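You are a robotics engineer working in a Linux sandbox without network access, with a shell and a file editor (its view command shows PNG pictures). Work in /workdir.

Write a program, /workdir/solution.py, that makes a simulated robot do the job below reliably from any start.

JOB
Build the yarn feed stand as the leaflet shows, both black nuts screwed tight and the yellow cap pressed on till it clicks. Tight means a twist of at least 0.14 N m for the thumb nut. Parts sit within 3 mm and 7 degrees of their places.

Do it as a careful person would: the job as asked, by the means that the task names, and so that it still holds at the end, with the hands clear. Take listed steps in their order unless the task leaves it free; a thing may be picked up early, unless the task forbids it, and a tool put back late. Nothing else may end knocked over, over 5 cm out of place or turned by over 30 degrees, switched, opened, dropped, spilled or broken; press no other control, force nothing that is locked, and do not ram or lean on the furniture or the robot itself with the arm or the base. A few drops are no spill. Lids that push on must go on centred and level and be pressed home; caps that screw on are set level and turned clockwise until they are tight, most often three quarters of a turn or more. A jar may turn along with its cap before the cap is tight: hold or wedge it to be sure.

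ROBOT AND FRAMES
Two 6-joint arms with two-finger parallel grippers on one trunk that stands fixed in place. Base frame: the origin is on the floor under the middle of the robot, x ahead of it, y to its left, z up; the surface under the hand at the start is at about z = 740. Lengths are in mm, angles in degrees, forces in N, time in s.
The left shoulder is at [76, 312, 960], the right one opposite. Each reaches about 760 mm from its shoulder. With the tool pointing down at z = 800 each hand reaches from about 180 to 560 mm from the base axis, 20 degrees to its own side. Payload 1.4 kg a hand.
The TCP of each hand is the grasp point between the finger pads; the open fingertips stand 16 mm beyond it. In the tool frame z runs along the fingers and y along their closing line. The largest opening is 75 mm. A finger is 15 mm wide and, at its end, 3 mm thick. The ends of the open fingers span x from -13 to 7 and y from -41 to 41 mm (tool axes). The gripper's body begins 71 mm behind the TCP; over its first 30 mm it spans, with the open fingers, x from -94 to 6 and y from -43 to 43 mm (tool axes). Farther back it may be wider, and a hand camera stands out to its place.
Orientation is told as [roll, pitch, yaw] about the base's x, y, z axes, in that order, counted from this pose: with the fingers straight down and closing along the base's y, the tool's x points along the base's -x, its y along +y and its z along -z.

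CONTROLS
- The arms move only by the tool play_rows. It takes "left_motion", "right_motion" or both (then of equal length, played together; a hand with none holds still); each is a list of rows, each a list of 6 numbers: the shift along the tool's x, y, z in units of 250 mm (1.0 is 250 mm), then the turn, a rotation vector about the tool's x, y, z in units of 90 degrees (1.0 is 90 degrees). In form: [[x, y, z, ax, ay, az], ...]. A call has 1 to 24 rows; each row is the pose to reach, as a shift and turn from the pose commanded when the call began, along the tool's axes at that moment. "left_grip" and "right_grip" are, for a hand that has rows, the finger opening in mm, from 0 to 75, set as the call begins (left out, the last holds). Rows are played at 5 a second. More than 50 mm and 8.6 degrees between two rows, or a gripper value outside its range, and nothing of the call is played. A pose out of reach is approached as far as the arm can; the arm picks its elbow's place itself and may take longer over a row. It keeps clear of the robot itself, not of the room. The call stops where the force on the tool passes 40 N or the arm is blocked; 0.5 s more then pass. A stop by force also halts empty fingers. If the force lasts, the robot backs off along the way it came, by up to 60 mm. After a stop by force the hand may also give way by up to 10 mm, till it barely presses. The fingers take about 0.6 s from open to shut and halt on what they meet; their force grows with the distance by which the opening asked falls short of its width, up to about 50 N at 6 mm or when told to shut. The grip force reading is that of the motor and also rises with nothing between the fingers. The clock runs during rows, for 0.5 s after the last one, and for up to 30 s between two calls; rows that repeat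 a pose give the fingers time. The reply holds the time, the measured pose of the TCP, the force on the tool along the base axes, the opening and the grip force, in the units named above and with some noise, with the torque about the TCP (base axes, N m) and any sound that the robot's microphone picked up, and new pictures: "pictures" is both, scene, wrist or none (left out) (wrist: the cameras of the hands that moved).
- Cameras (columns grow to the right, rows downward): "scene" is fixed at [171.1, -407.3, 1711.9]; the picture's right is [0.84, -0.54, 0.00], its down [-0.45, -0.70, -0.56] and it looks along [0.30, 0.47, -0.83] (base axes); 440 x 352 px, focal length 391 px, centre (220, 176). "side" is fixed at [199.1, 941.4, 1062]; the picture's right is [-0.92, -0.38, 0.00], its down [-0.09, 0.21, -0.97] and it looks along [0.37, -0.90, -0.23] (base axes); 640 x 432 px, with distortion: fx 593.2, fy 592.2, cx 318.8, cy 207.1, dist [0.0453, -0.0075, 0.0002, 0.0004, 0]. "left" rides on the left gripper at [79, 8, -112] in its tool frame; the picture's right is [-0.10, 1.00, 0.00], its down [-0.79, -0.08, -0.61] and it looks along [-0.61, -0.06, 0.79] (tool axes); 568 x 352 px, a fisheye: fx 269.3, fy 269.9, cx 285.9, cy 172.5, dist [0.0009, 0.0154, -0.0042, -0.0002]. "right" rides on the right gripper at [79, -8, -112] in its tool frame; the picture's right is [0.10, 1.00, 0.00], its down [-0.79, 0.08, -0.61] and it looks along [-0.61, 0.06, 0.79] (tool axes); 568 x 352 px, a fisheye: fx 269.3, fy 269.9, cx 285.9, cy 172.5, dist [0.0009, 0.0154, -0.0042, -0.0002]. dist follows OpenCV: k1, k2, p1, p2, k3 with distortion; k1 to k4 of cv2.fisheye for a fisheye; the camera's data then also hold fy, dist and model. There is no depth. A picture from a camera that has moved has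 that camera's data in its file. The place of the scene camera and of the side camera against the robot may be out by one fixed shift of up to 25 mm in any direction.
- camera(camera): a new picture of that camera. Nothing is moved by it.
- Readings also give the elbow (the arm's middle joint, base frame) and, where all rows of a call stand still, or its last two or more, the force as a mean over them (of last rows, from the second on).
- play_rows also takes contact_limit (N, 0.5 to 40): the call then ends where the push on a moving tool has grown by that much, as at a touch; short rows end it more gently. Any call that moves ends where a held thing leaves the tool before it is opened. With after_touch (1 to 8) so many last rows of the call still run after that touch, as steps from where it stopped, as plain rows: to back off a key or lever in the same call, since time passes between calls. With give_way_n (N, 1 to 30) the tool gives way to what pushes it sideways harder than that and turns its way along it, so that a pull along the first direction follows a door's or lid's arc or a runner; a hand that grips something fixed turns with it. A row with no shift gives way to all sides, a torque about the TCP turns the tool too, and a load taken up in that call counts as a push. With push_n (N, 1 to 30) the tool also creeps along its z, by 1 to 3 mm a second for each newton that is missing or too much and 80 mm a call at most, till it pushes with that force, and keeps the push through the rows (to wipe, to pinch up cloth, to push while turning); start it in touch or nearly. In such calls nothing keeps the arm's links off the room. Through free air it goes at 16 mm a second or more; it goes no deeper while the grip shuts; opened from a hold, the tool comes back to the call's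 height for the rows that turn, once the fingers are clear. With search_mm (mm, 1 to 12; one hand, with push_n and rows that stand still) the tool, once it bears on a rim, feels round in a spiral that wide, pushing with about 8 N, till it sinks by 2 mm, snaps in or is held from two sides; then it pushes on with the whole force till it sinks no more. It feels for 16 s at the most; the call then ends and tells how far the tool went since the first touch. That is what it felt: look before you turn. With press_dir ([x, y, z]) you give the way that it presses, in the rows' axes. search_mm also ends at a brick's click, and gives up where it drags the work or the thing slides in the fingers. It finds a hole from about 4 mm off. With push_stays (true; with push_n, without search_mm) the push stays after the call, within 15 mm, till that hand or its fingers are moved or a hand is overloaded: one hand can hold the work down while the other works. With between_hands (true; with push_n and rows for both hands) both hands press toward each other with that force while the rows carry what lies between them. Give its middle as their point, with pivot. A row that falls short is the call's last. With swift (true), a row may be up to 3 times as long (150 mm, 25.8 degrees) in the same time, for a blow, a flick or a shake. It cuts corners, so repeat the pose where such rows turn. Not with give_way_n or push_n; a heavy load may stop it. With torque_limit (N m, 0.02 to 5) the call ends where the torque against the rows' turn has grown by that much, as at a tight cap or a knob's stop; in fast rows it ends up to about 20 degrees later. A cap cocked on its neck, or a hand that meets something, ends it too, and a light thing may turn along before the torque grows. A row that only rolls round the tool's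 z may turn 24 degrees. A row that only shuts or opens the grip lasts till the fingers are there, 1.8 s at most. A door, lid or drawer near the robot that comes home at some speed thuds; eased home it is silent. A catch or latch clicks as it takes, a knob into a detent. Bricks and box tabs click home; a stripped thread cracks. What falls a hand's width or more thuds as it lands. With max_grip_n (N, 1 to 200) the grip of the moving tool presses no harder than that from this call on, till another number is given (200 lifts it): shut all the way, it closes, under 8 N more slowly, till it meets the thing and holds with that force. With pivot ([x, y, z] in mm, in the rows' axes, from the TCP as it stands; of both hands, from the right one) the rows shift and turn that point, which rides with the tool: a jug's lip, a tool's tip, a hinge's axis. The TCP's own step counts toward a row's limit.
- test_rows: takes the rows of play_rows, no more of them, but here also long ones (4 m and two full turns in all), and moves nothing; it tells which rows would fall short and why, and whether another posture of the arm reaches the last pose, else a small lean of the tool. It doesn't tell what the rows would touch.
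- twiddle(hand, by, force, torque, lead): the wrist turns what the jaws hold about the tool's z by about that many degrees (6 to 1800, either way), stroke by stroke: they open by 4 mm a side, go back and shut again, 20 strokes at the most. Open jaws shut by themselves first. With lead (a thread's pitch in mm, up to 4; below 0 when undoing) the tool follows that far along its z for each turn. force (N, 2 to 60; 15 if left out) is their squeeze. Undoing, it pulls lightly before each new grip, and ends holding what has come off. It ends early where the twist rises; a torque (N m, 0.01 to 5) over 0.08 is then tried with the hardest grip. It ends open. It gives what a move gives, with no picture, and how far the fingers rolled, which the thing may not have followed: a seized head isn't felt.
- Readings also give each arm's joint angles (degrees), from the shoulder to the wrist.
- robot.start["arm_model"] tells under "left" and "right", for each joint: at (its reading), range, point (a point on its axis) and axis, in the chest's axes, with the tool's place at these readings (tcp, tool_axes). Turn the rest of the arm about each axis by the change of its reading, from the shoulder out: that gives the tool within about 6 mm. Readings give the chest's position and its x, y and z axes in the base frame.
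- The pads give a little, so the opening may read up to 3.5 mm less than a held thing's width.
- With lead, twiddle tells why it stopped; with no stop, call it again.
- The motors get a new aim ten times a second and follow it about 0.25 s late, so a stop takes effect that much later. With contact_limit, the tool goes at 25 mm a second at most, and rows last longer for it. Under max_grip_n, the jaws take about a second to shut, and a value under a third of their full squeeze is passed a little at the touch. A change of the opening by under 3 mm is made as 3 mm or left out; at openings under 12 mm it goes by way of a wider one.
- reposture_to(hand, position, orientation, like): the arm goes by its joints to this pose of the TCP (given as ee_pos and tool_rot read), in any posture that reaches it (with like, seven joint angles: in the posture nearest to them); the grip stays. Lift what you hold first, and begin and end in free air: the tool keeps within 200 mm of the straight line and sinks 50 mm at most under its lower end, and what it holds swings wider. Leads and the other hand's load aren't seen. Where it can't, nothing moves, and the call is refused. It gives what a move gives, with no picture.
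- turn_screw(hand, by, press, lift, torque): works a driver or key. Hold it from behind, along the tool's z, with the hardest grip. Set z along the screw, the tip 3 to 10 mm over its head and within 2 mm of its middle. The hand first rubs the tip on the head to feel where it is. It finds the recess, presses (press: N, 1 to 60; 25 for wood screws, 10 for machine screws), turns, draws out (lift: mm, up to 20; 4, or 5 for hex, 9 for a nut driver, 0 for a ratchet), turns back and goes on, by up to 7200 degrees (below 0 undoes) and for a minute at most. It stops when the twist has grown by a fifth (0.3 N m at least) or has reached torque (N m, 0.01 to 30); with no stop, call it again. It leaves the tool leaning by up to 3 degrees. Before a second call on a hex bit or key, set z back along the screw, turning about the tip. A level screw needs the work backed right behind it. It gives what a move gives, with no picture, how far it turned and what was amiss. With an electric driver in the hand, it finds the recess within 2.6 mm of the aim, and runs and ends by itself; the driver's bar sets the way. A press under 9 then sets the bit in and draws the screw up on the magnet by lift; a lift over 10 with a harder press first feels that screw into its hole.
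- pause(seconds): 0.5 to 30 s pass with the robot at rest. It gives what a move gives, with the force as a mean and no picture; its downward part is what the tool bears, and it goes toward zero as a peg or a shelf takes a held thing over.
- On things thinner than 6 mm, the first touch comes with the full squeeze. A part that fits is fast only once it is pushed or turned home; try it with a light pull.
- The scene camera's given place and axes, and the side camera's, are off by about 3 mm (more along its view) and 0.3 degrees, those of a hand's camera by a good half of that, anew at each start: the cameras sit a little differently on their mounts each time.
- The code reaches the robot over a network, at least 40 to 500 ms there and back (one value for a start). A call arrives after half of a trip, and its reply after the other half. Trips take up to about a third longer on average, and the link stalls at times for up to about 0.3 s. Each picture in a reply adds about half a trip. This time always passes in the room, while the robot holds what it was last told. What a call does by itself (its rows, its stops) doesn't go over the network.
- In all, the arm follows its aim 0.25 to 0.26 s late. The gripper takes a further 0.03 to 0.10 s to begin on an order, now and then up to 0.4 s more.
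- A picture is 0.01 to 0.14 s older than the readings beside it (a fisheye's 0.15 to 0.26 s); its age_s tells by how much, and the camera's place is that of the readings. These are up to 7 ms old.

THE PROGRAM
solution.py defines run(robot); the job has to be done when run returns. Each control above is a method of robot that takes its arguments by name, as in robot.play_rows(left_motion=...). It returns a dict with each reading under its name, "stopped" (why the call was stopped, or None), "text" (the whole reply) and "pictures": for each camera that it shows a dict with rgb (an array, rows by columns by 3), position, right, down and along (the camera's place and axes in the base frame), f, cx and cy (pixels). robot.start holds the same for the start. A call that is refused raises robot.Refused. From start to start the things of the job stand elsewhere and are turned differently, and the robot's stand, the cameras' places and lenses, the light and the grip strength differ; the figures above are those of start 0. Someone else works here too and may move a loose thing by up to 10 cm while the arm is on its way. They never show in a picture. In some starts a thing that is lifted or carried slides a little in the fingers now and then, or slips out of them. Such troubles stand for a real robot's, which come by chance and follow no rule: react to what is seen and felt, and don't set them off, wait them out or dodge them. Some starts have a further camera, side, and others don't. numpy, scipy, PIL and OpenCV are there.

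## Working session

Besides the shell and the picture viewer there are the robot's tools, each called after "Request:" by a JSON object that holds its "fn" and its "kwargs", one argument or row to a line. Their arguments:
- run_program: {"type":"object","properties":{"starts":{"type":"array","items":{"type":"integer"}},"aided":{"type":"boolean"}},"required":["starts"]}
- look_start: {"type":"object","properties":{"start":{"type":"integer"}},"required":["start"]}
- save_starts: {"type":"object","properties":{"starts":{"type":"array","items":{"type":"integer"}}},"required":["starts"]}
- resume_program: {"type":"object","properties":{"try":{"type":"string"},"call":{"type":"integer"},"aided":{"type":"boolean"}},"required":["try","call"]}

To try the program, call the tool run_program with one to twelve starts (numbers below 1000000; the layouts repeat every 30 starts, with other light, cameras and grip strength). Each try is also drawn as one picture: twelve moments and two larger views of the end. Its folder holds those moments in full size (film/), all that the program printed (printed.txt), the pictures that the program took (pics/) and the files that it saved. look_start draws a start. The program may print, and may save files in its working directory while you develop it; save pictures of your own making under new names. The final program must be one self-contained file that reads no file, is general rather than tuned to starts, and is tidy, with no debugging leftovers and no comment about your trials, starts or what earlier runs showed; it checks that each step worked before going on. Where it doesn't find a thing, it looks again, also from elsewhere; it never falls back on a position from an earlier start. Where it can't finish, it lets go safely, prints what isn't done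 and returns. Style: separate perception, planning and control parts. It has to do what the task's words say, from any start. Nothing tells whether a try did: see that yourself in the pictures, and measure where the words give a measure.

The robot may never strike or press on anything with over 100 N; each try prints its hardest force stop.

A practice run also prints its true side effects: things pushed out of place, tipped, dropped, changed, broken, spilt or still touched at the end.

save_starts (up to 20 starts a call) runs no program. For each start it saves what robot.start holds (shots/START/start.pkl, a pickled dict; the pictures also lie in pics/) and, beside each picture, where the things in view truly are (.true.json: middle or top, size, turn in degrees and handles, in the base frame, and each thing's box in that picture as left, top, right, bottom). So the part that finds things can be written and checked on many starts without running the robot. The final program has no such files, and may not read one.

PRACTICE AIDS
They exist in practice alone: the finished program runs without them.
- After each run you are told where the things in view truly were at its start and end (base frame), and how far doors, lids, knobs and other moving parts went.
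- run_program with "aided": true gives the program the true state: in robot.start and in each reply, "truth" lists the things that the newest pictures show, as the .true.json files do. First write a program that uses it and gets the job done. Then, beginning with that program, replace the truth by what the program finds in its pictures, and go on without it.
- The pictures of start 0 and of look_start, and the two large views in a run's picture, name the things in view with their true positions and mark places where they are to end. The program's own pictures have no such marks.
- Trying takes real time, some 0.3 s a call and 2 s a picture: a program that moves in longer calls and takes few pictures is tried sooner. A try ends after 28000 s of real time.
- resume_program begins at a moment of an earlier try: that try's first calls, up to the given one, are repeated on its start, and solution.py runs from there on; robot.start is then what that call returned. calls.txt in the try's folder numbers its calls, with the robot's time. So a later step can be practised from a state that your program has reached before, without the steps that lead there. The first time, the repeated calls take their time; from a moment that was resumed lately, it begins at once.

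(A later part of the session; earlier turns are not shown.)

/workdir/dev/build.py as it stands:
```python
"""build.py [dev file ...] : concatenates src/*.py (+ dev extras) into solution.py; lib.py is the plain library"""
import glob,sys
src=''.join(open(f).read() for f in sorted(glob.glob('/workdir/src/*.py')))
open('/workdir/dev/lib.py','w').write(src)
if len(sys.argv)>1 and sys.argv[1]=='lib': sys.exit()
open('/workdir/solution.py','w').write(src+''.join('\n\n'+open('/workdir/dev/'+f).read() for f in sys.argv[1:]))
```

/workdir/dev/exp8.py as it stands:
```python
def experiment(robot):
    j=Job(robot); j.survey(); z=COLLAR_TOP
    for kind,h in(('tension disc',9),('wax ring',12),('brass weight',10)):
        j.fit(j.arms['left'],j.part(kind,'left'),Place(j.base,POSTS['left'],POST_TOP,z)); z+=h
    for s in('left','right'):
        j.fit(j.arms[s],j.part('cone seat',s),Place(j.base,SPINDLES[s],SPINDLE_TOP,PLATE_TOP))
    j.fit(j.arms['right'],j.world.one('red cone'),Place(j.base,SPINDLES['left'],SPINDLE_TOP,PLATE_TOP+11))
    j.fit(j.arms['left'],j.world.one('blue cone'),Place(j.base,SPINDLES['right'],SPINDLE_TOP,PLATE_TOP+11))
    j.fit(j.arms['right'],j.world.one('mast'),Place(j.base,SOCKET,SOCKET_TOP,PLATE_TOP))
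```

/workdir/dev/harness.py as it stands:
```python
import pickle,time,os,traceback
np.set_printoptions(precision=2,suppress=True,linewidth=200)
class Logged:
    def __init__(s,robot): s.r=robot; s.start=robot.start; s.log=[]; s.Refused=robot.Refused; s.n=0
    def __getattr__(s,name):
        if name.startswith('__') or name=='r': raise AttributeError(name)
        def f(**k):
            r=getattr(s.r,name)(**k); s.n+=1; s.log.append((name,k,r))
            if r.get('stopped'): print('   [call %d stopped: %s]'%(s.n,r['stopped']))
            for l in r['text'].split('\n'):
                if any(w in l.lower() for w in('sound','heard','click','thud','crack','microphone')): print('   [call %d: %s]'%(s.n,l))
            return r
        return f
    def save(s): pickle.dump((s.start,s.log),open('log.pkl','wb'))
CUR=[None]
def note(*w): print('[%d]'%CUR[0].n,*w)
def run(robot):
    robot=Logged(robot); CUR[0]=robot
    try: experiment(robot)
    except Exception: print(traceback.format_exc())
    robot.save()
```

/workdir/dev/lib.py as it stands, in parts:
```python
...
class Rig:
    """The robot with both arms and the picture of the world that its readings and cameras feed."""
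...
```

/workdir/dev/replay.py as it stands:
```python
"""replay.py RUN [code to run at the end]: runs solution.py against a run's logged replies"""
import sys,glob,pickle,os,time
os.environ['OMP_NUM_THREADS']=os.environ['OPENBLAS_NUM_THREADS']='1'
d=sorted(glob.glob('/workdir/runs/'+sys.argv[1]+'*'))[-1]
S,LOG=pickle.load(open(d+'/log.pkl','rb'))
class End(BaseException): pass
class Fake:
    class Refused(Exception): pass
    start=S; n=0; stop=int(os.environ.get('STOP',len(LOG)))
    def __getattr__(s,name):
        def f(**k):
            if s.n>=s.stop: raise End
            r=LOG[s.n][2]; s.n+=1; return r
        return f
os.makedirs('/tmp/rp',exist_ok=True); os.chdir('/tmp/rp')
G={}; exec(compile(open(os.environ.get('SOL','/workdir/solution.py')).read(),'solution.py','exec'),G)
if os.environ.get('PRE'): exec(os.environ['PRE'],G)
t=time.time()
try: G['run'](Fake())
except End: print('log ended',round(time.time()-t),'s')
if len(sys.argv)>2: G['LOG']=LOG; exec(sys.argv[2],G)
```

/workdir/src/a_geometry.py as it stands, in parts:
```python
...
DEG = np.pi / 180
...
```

```bash
cd /workdir; grep -v settle runs/011_start1/printed.txt | cut -c1-150 | head -150
```

```text
[12] unknown []
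[13] plan left tension disc 0.1 5
[17] take tension disc [ 0.96 -0.25  1.8 ] [0.12 0.12 0.13]
[18]   down [ 0.7   0.19 -2.44] [-2.7   0.51  6.23]
[20]   shut True 33.0 [ 2.37 -1.27 14.19] [ 0.58  1.42 -2.22]
[24] present tension disc True [ 2.87 -0.14 15.64] 33.0
[28]    look True True [-0.86  0.31  3.67] [ 0.05  0.33 -0.04]
[29]    engage [ 0.85  1.34 -1.48] [-2.04  1.69  0.17]
[30]    engage [ 0.47  0.4  -4.67] [-3.72  1.93 -0.13]
[31]    lower [ 1.14 -0.41 17.48] [-0.15  0.14  0.76]
[32]    lower [ 0.46 -0.71  0.12] [ 0.43 -0.52  3.9 ]
[35] released True [0.35 0.45 0.46] 0.1317841229226686
[36] plan left wax ring 0.11 5
[40] take wax ring [ 0.01 -0.   -0.  ] [0.13 0.06 0.  ]
[41]   down [ 0.78 -0.92 -1.03] [-2.79  1.59  5.33]
[43]   shut True 29.1 [ 3.18 -0.18 15.28] [ 1.58 -0.29 -1.08]
[47] present wax ring True [ 2.61 -0.05 16.33] 29.1
[50]    look True True [-0.4  -0.56  3.84] [ 0.21 -0.11 -0.35]
[51]    engage [2.71 2.75 2.92] [-3.28  2.08  2.42]
[52]    engage [2.87 2.74 2.83] [-5.07  3.34  3.37]
[53]    engage [2.8  2.42 2.7 ] [-2.4   2.3   5.03]
[54]    engage [2.85 2.44 2.72] [-3.4   2.26  5.33]
[58]    look True True [-0.78  0.22  3.86] [ 0.26  0.02 -0.2 ]
[59]    engage [ 0.82 -0.06 -3.67] [-3.67  2.74  0.09]
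[60]    lower [ 1.05  1.2  27.04] [ 1.68 -1.22 10.74]
[61]    lower [ 1.05  1.1  26.81] [-1.04  0.46 11.74]
[62]    lower [ 1.05  1.05 26.81] [-1.    0.37 11.85]
[63]    lower [ 1.36  1.09 26.8 ] [-3.29  1.92 10.99]
[64]    lower [ 1.09  1.23 26.71] [-2.63  1.57 11.39]
[65]    lower [ 1.4   0.78 26.71] [ 0.1   0.28 12.16]
[68] released True [-0.05  0.77  0.14] 0.05160125986598963
[69] plan left brass weight 0.1 5
[73] take brass weight [1.16 0.49 0.66] [ 0.38  0.33 -0.17]
[74]   down [ 1.25  1.11 -0.66] [-2.56  0.22  7.05]
[76]   shut True 25.0 [ 3.46 -0.13 15.93] [ 1.77  0.5  -0.43]
[80] present brass weight True [ 3.62  0.   16.05] 25.0
[82]    look True True [0.16 0.6  2.32] [0.3 0.2 0.1]
[83]    engage [ 0.32  1.73 -0.72] [-2.98  2.22 -0.07]
[84]    engage [ 0.17  0.06 -6.14] [-3.88  2.89 -0.11]
[85]    lower [-0.42 -0.99  0.43] [ 4.42 -1.98  1.16]
[88] released True [-0.32 -0.24  0.23] 0.09270763197082775
[89] plan left cone seat 0.08 20
[93] take cone seat [ 1.13 -1.25  0.2 ] [0.03 0.25 0.16]
[94]   down [-0.72 -1.7  -1.37] [-4.56  1.67  4.95]
[96]   shut True 52.5 [ 4.98 -0.01 14.97] [ 1.64 -0.3  -1.69]
[100] present cone seat True [ 5.03  0.13 16.96] 52.5
[105]    look True True [ 2.3  -0.58  5.55] [-0.11 -0.44  0.13]
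[107]    look True True [0.39 0.72 3.68] [ 0.09 -0.1   0.3 ]
[108]    engage [0.36 2.79 0.23] [-2.74  1.52  0.37]
[109]    engage [ 0.67  3.42 -0.07] [-4.47  2.53  2.04]
[110]    engage [ 0.79  3.36 -0.26] [-5.29  2.43  2.5 ]
[111]    engage [ 0.87  3.47 -0.4 ] [-6.56  2.76  3.85]
[114]    look True True [-0.89  0.2   3.53] [-0.05  0.29  0.02]
[115]    engage [ 0.4   0.28 -1.65] [-4.33  2.21  0.  ]
[116]    engage [-0.17 -0.31 -7.12] [-4.95  2.53 -0.19]
[117]    lower [ 0.76  0.13 37.75] [ 0.11 -0.12  1.15]
[118]    lower [-0.59 -0.61 13.56] [ 0.18 -0.18  0.96]
[119]    lower [-0.    0.27  0.47] [-0.54  0.39  2.41]
[122] released True [0.2  0.51 0.84] 0.7847506344268754
[123] plan right cone seat 0.19 30
[127] take cone seat [ 0.7  -0.86 -0.95] [-0.19  0.18 -0.41]
[128]   down [ 1.27  0.25 -0.7 ] [-5.64 -1.17  3.96]
[130]   shut True 52.5 [ 6.72  0.68 15.38] [ 1.87 -0.3  -0.68]
[134] present cone seat True [ 6.67  0.21 15.77] 52.5
[140]    look True True [0.03 0.11 4.52] [-0.02 -0.29  0.01]
[141]    engage [-0.18  0.14 -2.49] [-3.49 -1.53  0.43]
[142]    engage [ 0.6  -0.45 -6.78] [-3.83 -1.77  0.15]
[143]    lower [ 0.66 -0.1  33.36] [0.07 0.11 1.22]
[144]    lower [ 0.02 -0.45  8.45] [0.19 0.43 1.28]
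[145]    lower [-0.8   0.3   1.45] [-0.35  0.03  3.32]
[146]    lower [0.14 0.94 1.37] [-2.83 -0.89  4.06]
[147]    lower [-0.5   0.53  1.6 ] [-2.52 -1.11  4.45]
[148]    lower [0.06 0.99 1.5 ] [-1.94 -1.22  4.46]
[151] released True [0.14 0.46 1.08] 0.9388022703638316
[152] plan right red cone 0.42 45
[156] take red cone [-0.09  0.46 -0.61] [-0.12  0.24 -0.08]
[158]   shut True 42.1 [46.06 -0.14 47.32] [1.22 0.13 2.16]
[162] present red cone True [45.75  0.08 46.97] 42.1
[168]    look True True [-0.93 -0.42  2.52] [ 0.03  0.82 -0.13]
[169]    engage [-2.15  2.18  3.41] [-2.29 -1.98  0.2 ]
[170]    engage [-1.01  0.87 -4.83] [-3.46 -2.72 -0.6 ]
[171]    lower [ 1.23 -1.18 21.99] [2.19 1.85 0.41]
[172]    lower [-1.28  0.76  4.15] [-0.35 -0.23  2.9 ]
[173]    lower [-2.47  1.45  4.15] [-0.4  -0.15  2.56]
[174]    lower [-2.4   1.67  3.99] [-2.34 -1.87  3.79]
[175]    lower [-2.18  2.02  4.01] [-2.49 -2.07  3.88]
[176]    lower [-2.77  1.42  3.91] [-3.63 -3.16  4.22]
[179] released True [-0.75  0.9   1.2 ] 0.5774217572687387
[180] plan left blue cone 0.33 40
[184] take blue cone [-1.23 -1.35 -1.78] [ 0.32  0.09 -0.03]
[186] take blue cone [ 0.08 -0.07 -0.94] [0.11 0.1  0.3 ]
[188]   shut True 43.2 [37.93 -0.32 52.41] [-2.28  0.61  0.45]
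[192] present blue cone True [38.84  0.19 50.34] 43.2
[197]    look True True [0.38 0.27 2.97] [ 0.28 -0.1  -0.13]
[198]    engage [1.46 1.04 2.67] [-5.21  4.47  0.58]
[199]    engage [1.49 2.05 2.27] [-4.85  4.23  1.21]
[200]    engage [ 1.3   1.   -8.51] [-2.77  1.97 -0.08]
[201]    lower [ 0.1   0.33 25.83] [ 0.68 -0.58  1.24]
[202]    lower [0.22 0.28 4.16] [-0.32 -0.43  2.72]
[203]    lower [0.53 0.82 3.92] [-2.39  1.25  2.75]
[204]    lower [0.81 1.07 4.06] [-1.49  0.57  2.41]
[205]    lower [1.32 1.09 3.96] [-1.9   1.11  2.92]
[206]    lower [1.42 1.8  3.94] [-1.96  1.38  3.12]
[209] released True [-0.13 -0.67  2.05] 4.632188633837317
[211] plan right mast 4.08 70
[216] take mast [-4.31  0.41 -0.15] [-0.13 -0.55  0.43]
[218] take mast [-2.37  0.24  0.42] [-0.11 -0.42  0.31]
[220] take mast [-0.43  0.42 -0.11] [-0.06 -0.26 -0.12]
[222]   shut True 17.7 [116.65  -0.74  38.22] [ 2.36 -0.29  1.71]
[226] present mast True [117.07  -0.48  38.27] 17.7
[232]    look True True [-2.31 -2.01  1.34] [ 0.63  0.47 -0.28]
[238]    look True True [0.45 0.84 2.33] [ 0.26 -0.31  0.02]
[239]    engage [-2.98  1.81  0.18] [-3.19 -2.92 -0.37]
[240]    engage [-3.19  2.42  0.04] [-3.48 -2.93  0.52]
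[241]    engage [-4.43  4.11  0.04] [-3.72 -3.46  1.26]
[242]    engage [-5.41  5.75  0.01] [-3.64 -2.95  1.73]
[246]    look True True [ 0.85 -0.67  3.94] [-0.14  0.16 -0.2 ]
[247]    engage [-1.88  3.93  0.47] [-3.56 -2.92 -0.25]
[248]    engage [-1.93  4.33  0.32] [-3.29 -2.7   1.22]
[249]    engage [-2.15  5.61  0.09] [-3.68 -3.15  1.86]
[250]    engage [-1.71  7.28  0.05] [-3.9  -3.45  2.48]
[254]    look True True [-0.34  1.04  2.24] [ 0.22 -0.02  0.39]
[255]    engage [-2.19  0.79 -0.62] [-2.7  -2.56 -0.32]
[256]    engage [-1.69  0.79 -2.18] [-4.84 -4.1   1.  ]
[257]    engage [-1.66  0.75 -2.24] [-4.77 -3.27  1.78]
[258]    engage [-1.24  1.87 -2.67] [-5.02 -3.85  3.19]
[259]    lower [-0.43  0.27  1.03] [0.68 0.54 0.76]
[260]    lower [-0.45  0.86  0.73] [-0.82  0.34  3.08]
[263] released True [ 0.56 -0.13  1.06] 0.46826863293631976
```

```bash
cd /workdir; cat >> dev/harness.py <<'EOF'
_read=Rig.read
def _rd(self,reply,mover=None):
    _read(self,reply,mover); n=CUR[0].n; RIG[0]=self
    TRACE[n]=(mover.side if mover else None,{s:(a.aim.copy(),a.hand.joints.copy(),a.force.copy(),a.torque.copy(),a.hand.opening) for s,a in self.arms.items()},reply['time_s'])
Rig.read=_rd; TRACE={}; RIG=[None]
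def trace(side,a,b):
    last=None
    for n in range(a,b+1):
        if n not in TRACE: continue
        m,d,t=TRACE[n]; aim,q,f,tq,w=d[side]
        print(n,'%.1f'%t,(m or '-')[0],'dq',(q-(q if last is None else last))/DEG,'lag',(aim-q)/DEG,'F',f.round(1),'T',tq); last=q
EOF
python3 dev/build.py harness.py exp8.py; STOP=70 python3 dev/replay.py 011 "trace('left',27,32);trace('left',48,66)" | tail -25
```

```text
27 67.6 l dq [0. 0. 0. 0. 0. 0.] lag [ 0.4   1.18 -0.92 -0.53  0.73  0.59] F [-5.4  3.3 -0.4] T [ 0.    0.04 -0.02]
28 69.0 - dq [ 0.05  0.03 -0.06  0.03  0.1   0.05] lag [ 0.35  1.15 -0.86 -0.55  0.63  0.54] F [-4.6  3.3 -0.5] T [-0.03  0.1   0.01]
29 71.6 l dq [ 0.02  0.65 -0.06 -0.49  0.1   0.02] lag [ 0.33  1.51 -0.8  -0.06  0.52  0.52] F [-2.   1.7  0.2] T [-0.04  0.03 -0.03]
30 73.2 l dq [ 0.01  0.42 -0.04  0.01  0.01  0.01] lag [ 0.32  1.54 -0.76 -0.07  0.51  0.51] F [-3.7  1.9 -0.1] T [-0.02  0.04 -0.01]
31 76.2 l dq [-0.11 -0.7   5.91 -6.21 -0.13  0.09] lag [-0.03  0.92  0.61 -1.1  -0.24 -0.14] F [-0.2  0.1  0.8] T [0.05 0.02 0.01]
32 78.6 l dq [-0.13  0.95  2.17 -3.22 -0.   -0.03] lag [-0.16  2.11 -0.15 -0.37 -0.33 -0.27] F [ 0.4 -0.5  3.9] T [0.01 0.06 0.01]
48 120.8 l dq [0. 0. 0. 0. 0. 0.] lag [ 0.34  0.98 -0.32 -0.78  0.6   0.46] F [-4.2  2.8 -0.2] T [-0.02  0.03 -0.04]
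49 124.2 l dq [-0.11 -0.01  0.28 -0.19 -0.12 -0.31] lag [ 0.39  0.99 -0.52 -0.64  0.69  0.73] F [-4.4  2.4 -0. ] T [-0.04  0.   -0.05]
50 125.5 - dq [ 0.    0.05 -0.09  0.04  0.    0.  ] lag [ 0.38  0.94 -0.43 -0.68  0.69  0.73] F [-3.9  2.7 -0.1] T [-0.03  0.02 -0.03]
51 128.0 l dq [ 0.07 -0.05  0.24 -0.68  0.17  0.27] lag [ 0.32  2.02 -0.67 -0.    0.52  0.46] F [-3.3  2.1  2.4] T [-0.03  0.05  0.  ]
52 129.6 l dq [ 0.03  0.38 -0.66  0.5   0.07  0.03] lag [ 0.29  2.09 -0.01 -0.5   0.45  0.43] F [-5.1  3.3  3.4] T [ 0.   -0.01 -0.01]
53 131.2 l dq [ 0.01 -0.11  0.23 -0.12  0.    0.01] lag [ 0.28  2.65 -0.24 -0.38  0.45  0.43] F [-2.4  2.3  5. ] T [-0.06  0.03  0.01]
54 132.9 l dq [ 0.02  0.33 -0.59  0.48  0.07  0.02] lag [ 0.26  2.77  0.35 -0.86  0.38  0.4 ] F [-3.4  2.3  5.3] T [-0.02 -0.02  0.03]
55 134.4 l dq [ 0.   -0.08  0.17 -0.09  0.    0.  ] lag [ 0.26  3.3   0.18 -0.76  0.38  0.4 ] F [-0.9  0.9  7.6] T [-0.01  0.03 -0.03]
56 138.3 l dq [-0.38 -0.89  0.69 -0.49 -0.61  0.01] lag [ 0.48  1.49 -0.75 -0.16  0.8   0.45] F [-2.6  1.8  0.2] T [-0.04  0.02 -0.02]
57 141.7 l dq [ 0.15  0.22  0.37  0.25  0.18 -0.34] lag [ 0.39  1.42 -1.12 -0.24  0.68  0.73] F [-4.4  2.9  0.3] T [-0.01  0.04 -0.01]
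58 142.8 - dq [ 0.01  0.02 -0.03  0.02  0.    0.01] lag [ 0.38  1.4  -1.09 -0.26  0.68  0.72] F [-4.5  3.  -0.1] T [-0.01  0.02 -0.01]
59 145.4 l dq [ 0.05  1.29 -0.67  0.1   0.11  0.35] lag [ 0.33  1.15 -0.42 -0.36  0.57  0.37] F [-3.7  2.7  0.1] T [-0.02  0.02 -0.02]
60 148.4 l dq [-0.23 -2.38  4.97 -4.44 -0.15 -0.03] lag [-0.03  2.79  1.42 -2.88 -0.41 -0.37] F [ 1.7 -1.2 10.7] T [0.08 0.03 0.  ]
61 151.6 l dq [-0.07  0.11 -0.15  0.12 -0.12 -0.07] lag [-0.12  3.77  1.78 -3.43 -0.45 -0.38] F [-1.   0.5 11.7] T [ 0.06  0.04 -0.01]
62 155.1 l dq [-0.02 -0.02  0.04 -0.02  0.    0.08] lag [-0.13  3.8   1.83 -3.45 -0.37 -0.42] F [-1.   0.4 11.8] T [0.08 0.03 0.02]
63 158.5 l dq [ 0.02  0.06 -0.12  0.06 -0.   -0.08] lag [-0.16  3.74  1.95 -3.5  -0.33 -0.4 ] F [-3.3  1.9 11. ] T [0.06 0.01 0.06]
64 161.8 l dq [-0.07 -0.02  0.06 -0.05 -0.1   0.03] lag [-0.12  3.76  1.89 -3.45 -0.22 -0.37] F [-2.6  1.6 11.4] T [0.06 0.   0.04]
65 165.3 l dq [ 0.08 -0.06  0.12 -0.04  0.1  -0.02] lag [-0.14  3.83  1.78 -3.42 -0.19 -0.37] F [ 0.1  0.3 12.2] T [0.07 0.08 0.03]
66 167.2 l dq [-0.    2.86  1.85 -3.2  -0.    0.  ] lag [-0.14  0.97 -0.07 -0.22 -0.18 -0.38] F [ 0.1 -0.   2.3] T [0.02 0.02 0.01]
```

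```bash
cd /workdir && ls && wc -l src/*.py dev/*.py && cat src/a_geometry.py src/b_models.py
```

```text
dev
pics
runs
shots
solution.py
src
start0
tmp
   241 src/a_geometry.py
   118 src/b_models.py
   554 src/c_perception.py
   216 src/d_planning.py
   132 src/e_control.py
   154 src/f_job.py
     6 dev/build.py
     6 dev/crop.py
    24 dev/devtools.py
    49 dev/exp1.py
    47 dev/exp2.py
    46 dev/exp3.py
    32 dev/exp4.py
    20 dev/exp5.py
    16 dev/exp6.py
    56 dev/exp7.py
     9 dev/exp8.py
    32 dev/harness.py
    43 dev/kin.py
  1415 dev/lib.py
    15 dev/mont.py
    16 dev/pv.py
    21 dev/replay.py
    57 dev/vis0.py
  3325 total
"""Builds the yarn feed stand with two arms and their hand cameras.

Geometry    rigid motions, convex solids, the arm's joint chain
Models      the shapes and colours of the parts and of the gripper
Perception  fits the shapes to pictures; one filter holds the parts' places and the arms' errors
Planning    grasps, viewpoints and routes that are within reach and keep clear of things
Control     moves of the soft joints, with their friction allowed for
Job         the leaflet's steps, each checked before the next

Lengths are in mm, angles in radians, forces in N.
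"""
from itertools import product

import cv2
import numpy as np
from scipy.spatial import ConvexHull
from scipy.spatial.distance import cdist
from scipy.spatial.transform import Rotation

DEG = np.pi / 180
UP = np.array([0.0, 0.0, 1.0])
TABLE_Z = 740.0
TOOL_DOWN = np.diag([-1.0, 1.0, -1.0])
RANDOM = np.random.default_rng(0)


# ======================================================================================
# Geometry
# ======================================================================================

def skew(v):
    return np.cross(np.eye(3), np.asarray(v, float)[..., None, :])


def rotation(vector):
    """Rotation matrices of rotation vectors."""
    angle = np.linalg.norm(vector, axis=-1)[..., None, None] + 1e-12
    k = skew(vector) / angle
    return np.eye(3) + np.sin(angle) * k + (1 - np.cos(angle)) * k @ k


def pose(turn, place):
    place = np.asarray(place, float)
    result = np.zeros(np.broadcast_shapes(turn.shape[:-2], place.shape[:-1]) + (4, 4))
    result[..., :3, :3], result[..., :3, 3], result[..., 3, 3] = turn, place, 1
    return result


def shift(x=0.0, y=0.0, z=0.0):
    return pose(np.eye(3), [x, y, z])


def upright(place, yaw=0.0):
    return pose(rotation(np.multiply.outer(yaw, UP)), place)


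def invert(frame):
    back = np.swapaxes(frame[..., :3, :3], -1, -2)
    return pose(back, -(back @ frame[..., :3, 3:])[..., 0])


def apply(frame, points):
    """Points (n, 3) or one point, given in the frame, in the frame's parent."""
    points = np.asarray(points, float)
    place = frame[..., :3, 3] if points.ndim == 1 else frame[..., None, :3, 3]
    return points @ np.swapaxes(frame[..., :3, :3], -1, -2) + place


def twist(six):
    """The motion made of a shift (first three) and a rotation vector (last three)."""
    six = np.asarray(six, float)
    return pose(rotation(six[..., 3:]), six[..., :3])


def untwist(frame):
    place = frame[..., :3, 3]
    turn = Rotation.from_matrix(frame[..., :3, :3].reshape(-1, 3, 3)).as_rotvec()
    return np.concatenate([place, turn.reshape(place.shape)], axis=-1)


def adjoint(frame):
    """Takes small twists in the frame's axes to twists in its parent's."""
    result = np.zeros((6, 6))
    result[:3, :3] = result[3:, 3:] = frame[:3, :3]
    result[:3, 3:] = skew(frame[:3, 3]) @ frame[:3, :3]
    return result


def spread(shifts, turns):
    """Covariance of a twist with these standard deviations."""
    return np.diag(np.r_[np.broadcast_to(shifts, 3), np.broadcast_to(turns, 3)] ** 2.0)


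def yaw_of(frame):
    return np.arctan2(frame[1, 0], frame[0, 0])


def lean_of(frame):
    return np.arccos(np.clip(frame[2, 2], -1, 1))


def wrap(angle, period=2 * np.pi):
    return (angle + period / 2) % period - period / 2


def line(start, end, step=2.5):
    """Samples of an edge: rows of a point and the stretch of edge that it stands for."""
    start, end = np.asarray(start, float), np.asarray(end, float)
    count = int(np.clip(np.linalg.norm(end - start) / step, 2, 50))
    stride = (end - start) / count
    return np.c_[start + np.outer(np.arange(count) + 0.5, stride), np.tile(stride, (count, 1))]


def circle(x, y, z, radius):
    count = int(np.clip(radius * 3, 12, 48))
    angle = (np.arange(count) + 0.5) * 2 * np.pi / count
    cos, sin, stride = np.cos(angle), np.sin(angle), 2 * np.pi * radius / count
    return np.c_[x + radius * cos, y + radius * sin, z + 0 * cos, -sin * stride, cos * stride, 0 * cos]


def rectangle(x, y, z, half_x, half_y):
    corners = [(x + i * half_x, y + j * half_y, z) for i, j in ((-1, -1), (1, -1), (1, 1), (-1, 1))]
    return np.vstack([line(corners[i - 1], corners[i]) for i in range(4)])


class Solid:
    """A convex solid, kept as the planes round the given corners."""

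    def __init__(self, corners, colour=None):
        self.corners, self.colour = np.array(corners, float), colour
        self.planes = np.unique(ConvexHull(self.corners).equations.round(5), axis=0)
        self.centre = (self.corners.min(0) + self.corners.max(0)) / 2
        self.radius = np.linalg.norm(self.corners - self.centre, axis=1).max()

    def distance(self, points):
        """Lower bound of the points' distances to the solid; below zero inside it."""
        to_ball = np.linalg.norm(points - self.centre, axis=-1) - self.radius
        return np.maximum((points @ self.planes[:, :3].T + self.planes[:, 3]).max(-1), to_ball)

    def hit(self, eye, rays):
        """How far each unit ray from the eye runs until it enters the solid."""
        depth = np.full(len(rays), np.inf)
        to_centre = self.centre - eye
        near = to_centre @ to_centre - (rays @ to_centre) ** 2 < self.radius ** 2
        if near.any():
            rate = rays[near] @ self.planes[:, :3].T
            rate[np.abs(rate) < 1e-9] = 1e-9
            reach = -(self.planes[:, :3] @ eye + self.planes[:, 3] + 0.05) / rate
            enter = np.where(rate < 0, reach, -np.inf).max(1)
            leave = np.where(rate > 0, reach, np.inf).min(1)
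            depth[near] = np.where((leave > enter) & (enter > 0), enter, np.inf)
        return depth


class Box(Solid):
    def __init__(self, half_x, half_y, bottom, top, colour=None, at=(0, 0)):
        feet = list(product((at[0] - half_x, at[0] + half_x), (at[1] - half_y, at[1] + half_y)))
        super().__init__([(*foot, z) for foot in feet for z in (bottom, top)], colour)
        self.outline = np.vstack([rectangle(*at, z, half_x, half_y) for z in (bottom, top)]
                                 + [line((*foot, bottom), (*foot, top)) for foot in feet])

    def edges(self, eye):
        return self.outline


class Drum(Solid):
    """An upright cylinder, or a cut cone where a top radius is given."""

    def __init__(self, radius, bottom, top, colour=None, at=(0, 0), top_radius=None):
        self.at, self.ends = at, ((radius, bottom), (top_radius or radius, top))
        super().__init__([self.rim(end, k * np.pi / 8) for end in self.ends for k in range(16)], colour)
        self.rims = np.vstack([circle(*at, z, r) for r, z in self.ends])

    def rim(self, end, angle):
        return self.at[0] + end[0] * np.cos(angle), self.at[1] + end[0] * np.sin(angle), end[1]

    def edges(self, eye):
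        (r0, z0), (r1, z1) = self.ends
        dx, dy = eye[:2] - self.at
        radius = r0 + (r1 - r0) * (eye[2] - z0) / (z1 - z0)
        facing, half = np.arctan2(dy, dx), np.arccos(np.clip(radius / np.hypot(dx, dy), -1, 1))
        flanks = [line(*(self.rim(end, facing + s * half) for end in self.ends)) for s in (-1, 1)]
        return np.vstack([self.rims] + flanks)


class Chain:
    """An arm's six joints as the robot describes them."""

    JOINTS = [0, 1, 3, 4, 5, 6]

    def __init__(self, start, side):
        model = start["arm_model"][side]
        chest = pose(np.array(start["chest axes"]).T, start["chest position"])
        self.rest = np.radians(model["at"])[self.JOINTS]
        self.limits = np.radians(model["range"])[self.JOINTS].T
        self.points = apply(chest, np.array(model["point"])[self.JOINTS])
        axes = np.array(model["axis"])[self.JOINTS] @ chest[:3, :3].T
        self.axes = axes / np.linalg.norm(axes, axis=1, keepdims=True)
        self.tool = twist(untwist(chest @ pose(np.array(model["tool_axes"]).T, model["tcp"])))

    def links(self, joints, errors=None):
        """How each link has moved from its rest place, with small errors in the joints' seats."""
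        turns = rotation(self.axes * (joints - self.rest)[..., None])
        steps = pose(turns, self.points - (turns @ self.points[..., None])[..., 0])
        if errors is not None:
            steps = pose(np.eye(3), self.points) @ twist(errors) @ pose(np.eye(3), -self.points) @ steps
        for i in range(1, 6):
            steps[..., i, :, :] = steps[..., i - 1, :, :] @ steps[..., i, :, :]
        return steps

    def forward(self, joints):
        return self.links(joints)[..., 5, :, :] @ self.tool

    def skeleton(self, links):
        """The joints' points and axes."""
        turns = links[..., :3, :3]
        return (turns @ self.points[..., None])[..., 0] + links[..., :3, 3], (turns @ self.axes[..., None])[..., 0]

    def jacobian(self, joints, point=(0, 0, 0)):
        """Speed of a point of the tool, and the tool's turning, for each joint (base axes)."""
        links = self.links(joints)
        points, axes = self.skeleton(links)
        lever = apply(links[..., 5, :, :] @ self.tool, point)[..., None, :] - points
        return np.swapaxes(np.concatenate([np.cross(axes, lever), axes], -1), -1, -2)

    def solve(self, targets, guess, forward=None):
        """Joint angles for tool poses, and by how much each pose is missed."""
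        joints = np.array(np.broadcast_to(guess, targets.shape[:-2] + (6,)))
        weight = np.repeat([1.0, 200.0], 3)
        for _ in range(25):
            tool = (forward or self.forward)(joints)
            turn = targets[..., :3, :3] @ np.swapaxes(tool[..., :3, :3], -1, -2)
            miss = untwist(pose(turn, targets[..., :3, 3] - tool[..., :3, 3])) * weight
            if np.abs(miss).max() < 0.02:
                break
            slope = self.jacobian(joints) * weight[:, None]
            back = np.swapaxes(slope, -1, -2)
            step = np.linalg.solve(back @ slope + 20 * np.eye(6), back @ miss[..., None])[..., 0]
            step /= np.maximum(1, np.abs(step).max(-1, keepdims=True) / 0.35)
            joints = np.clip(joints + step, *self.limits)
        return joints, np.linalg.norm(miss, axis=-1)


# ======================================================================================
# Models: each shape stands on z = 0 of its own frame
# ======================================================================================

# Ranges of hue (degrees), saturation, and brightness against the table's.
COLOURS = {
    "table": ((120, 175), (0.1, 0.5), (0.35, 9)),
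    "plate": ((-180, 360), (-1, 0.15), (0.5, 9)),
    "silver": ((-180, 360), (-1, 0.17), (0.6, 9)),
    "black": ((-180, 360), (-1, 0.5), (-1, 0.6)),
    "wood": ((26, 45), (0.23, 0.6), (0.25, 9)),
    "brass": ((30, 53), (0.47, 2), (0.2, 9)),
    "yellow": ((44, 62), (0.58, 2), (0.25, 9)),
    "orange": ((12, 29), (0.55, 2), (0.25, 9)),
    "red": ((-12, 10), (0.58, 2), (0.12, 9)),
    "pink": ((-25, 10), (0.2, 0.55), (0.3, 9)),
    "blue": ((213, 240), (0.5, 2), (0.12, 9)),
    "slate": ((182, 213), (0.19, 0.55), (0.25, 9)),
}


class Shape:
    """Solids and drawn edges of a kind of thing; `period` is the yaw after which it looks the same."""

    def __init__(self, solids, marks=(), period=0.0):
        self.solids, self.marks, self.period = solids, list(marks), period
        self.colour = solids[0].colour
        corners = np.vstack([solid.corners for solid in solids])
        self.low, self.high = corners.min(0), corners.max(0)
        self.centre, self.size = (self.low + self.high) / 2, np.linalg.norm(self.high - self.low) / 2
        self.height, self.radius = self.high[2], self.high[1]
        margin = np.clip(self.size / 2, 8, 20)
        cloud = RANDOM.uniform(solids[0].corners.min(0) - margin, solids[0].corners.max(0) + margin, (6000, 3))
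        gap = solids[0].distance(cloud)
        self.inside = cloud[gap < -1][:120]
        self.around = cloud[(gap > 2) & (np.abs(cloud[:, 2] - solids[0].centre[2]) < self.height / 2)][:120]

    def edges(self, eye):
        return np.vstack([solid.edges(eye) for solid in self.solids] + self.marks)


def ring_shape(radius, height, bore, colour):
    return Shape([Drum(radius, 0, height, colour)], [circle(0, 0, height, bore)])


def cone_shape(colour):
    return Shape([Drum(26.8, 0, 80.2, colour, top_radius=18.8), Drum(11, 80.2, 89.2, "wood")],
                 [circle(0, 0, 89.2, 4.7)])


# Places on the base; its x runs to the right along the long side, its y to the rear.
POSTS = {"left": (-45.0, -39.7), "right": (45.0, -39.7)}
SPINDLES = {"left": (-90.1, 35.3), "right": (90.1, 35.3)}
SOCKET = (0.0, 35.3)
PLATE_TOP, COLLAR_TOP, POST_TOP, SPINDLE_TOP, SOCKET_TOP = 12.7, 25.3, 67.6, 78.5, 43.3
MAST_SHOULDER, TENON_TOP, PIN_TOP, MAST_IN_BLOCK = 159.1, 172.2, 182.7, 6.0


def base_shape():
    solids = [Box(130, 74.4, 0, PLATE_TOP, "plate"), Box(16, 16, PLATE_TOP, SOCKET_TOP, "plate", SOCKET)]
    for at in POSTS.values():
        solids += [Drum(10.6, PLATE_TOP, COLLAR_TOP, at=at), Drum(3.9, COLLAR_TOP, 54.2, at=at),
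                   Drum(3.1, 54.2, POST_TOP, at=at)]
    solids += [Drum(3.9, PLATE_TOP, SPINDLE_TOP - 1, at=at) for at in SPINDLES.values()]
    marks = [rectangle(*SOCKET, SOCKET_TOP, 9.05, 9.05), rectangle(100.3, -53.4, PLATE_TOP, 24.8, 4.9)]
    return Shape(solids, marks, 2 * np.pi)


SHAPES = {
    "base": base_shape(),
    "strip": Shape([Box(110, 25.7, 0, 7.6, "wood")], period=np.pi),
    "block": Shape([Box(35, 35, 0, 30.7, "wood")], period=np.pi / 2),
    "tension disc": ring_shape(17.05, 8.8, 4.1, "silver"),
    "wax ring": ring_shape(15.0, 11.7, 4.1, "pink"),
    "brass weight": ring_shape(12.9, 9.7, 4.1, "brass"),
    "thumb nut": ring_shape(12.7, 11.5, 2.9, "black"),
    "cone seat": ring_shape(26.8, 9.9, 4.0, "orange"),
    "red cone": cone_shape("red"),
    "blue cone": cone_shape("blue"),
    "mast": Shape([Box(9, 9, 0, MAST_SHOULDER), Box(4.8, 4.8, MAST_SHOULDER, TENON_TOP),
                   Drum(2.7, TENON_TOP, PIN_TOP)], period=np.pi / 2),
    "guide bar": Shape([Box(105, 11.9, 0, 12.3, "slate")],
                       [rectangle(0, 0, 12.3, 5.35, 5.35)]
                       + [circle(x, 0, 12.3, r) for x in (-89.8, 89.8) for r in (6.5, 2.4)], np.pi),
    "cap": Shape([Drum(10.9, 0, 12.3, "yellow"), Drum(10.9, 12.3, 16.6, "yellow", top_radius=7)]),
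}
FIXTURES = ("base", "strip", "block")
KIT = {"base": 1, "strip": 2, "block": 1, "red cone": 1, "blue cone": 1, "cone seat": 2, "guide bar": 1,
       "cap": 1, "wax ring": 2, "tension disc": 2, "thumb nut": 2, "brass weight": 2}

# The gripper in tool axes. A finger's sections are (z, far x, near x, thickness).
FINGER_SECTIONS = np.array([(16, -3, 7, 3), (9, -7, 9.5, 3.5), (-19, -28, 10, 7), (-54, -52, 10, 23),
                            (-71, -64, 9, 25)], float)
FINGERS = [Solid([(x, side * y, z) for z, far, near, thick in sections
                  for x in (far - 1, near + 1) for y in (-0.8, thick + 1)])
           for side in (-1, 1) for sections in (FINGER_SECTIONS[:3], FINGER_SECTIONS[2:])]
FINGERTIP = (7.0, 0.0, 16.0)
PALM = Box(52, 46, -200, -63, at=(-43, 0))
LIMB = Box(38, 38, -30, 270)


def gripper_balls():
    """Balls (x, y, z, radius, jaw) that fill the gripper; jaw is -1 or 1 on a finger, else 0."""
    balls = []
    for z in (14, 9, 3, -4, -12, -22, -34, -47, -60):
        far, near, thick = (np.interp(-z, -FINGER_SECTIONS[:, 0], FINGER_SECTIONS[:, k]) for k in (1, 2, 3))
        radius = max(2, thick / 2)
        for x, jaw in product(np.linspace(far + radius, near - radius, 3 if z > 0 else 5), (-1, 1)):
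            balls.append((x, jaw * radius, z, radius, jaw))
    balls += [(x, y, -85, 20, 0) for x in (-75, -43, -11) for y in (-32, 0, 32)]
    balls += [(-44.6, 0, z, 44, 0) for z in (-125, -165)]
    balls += [(81, 0, -115, 24, 0), (50, 0, -125, 18, 0), (20, 0, -130, 18, 0)]
    return np.array(balls)


GRIPPER_BALLS = gripper_balls()
```

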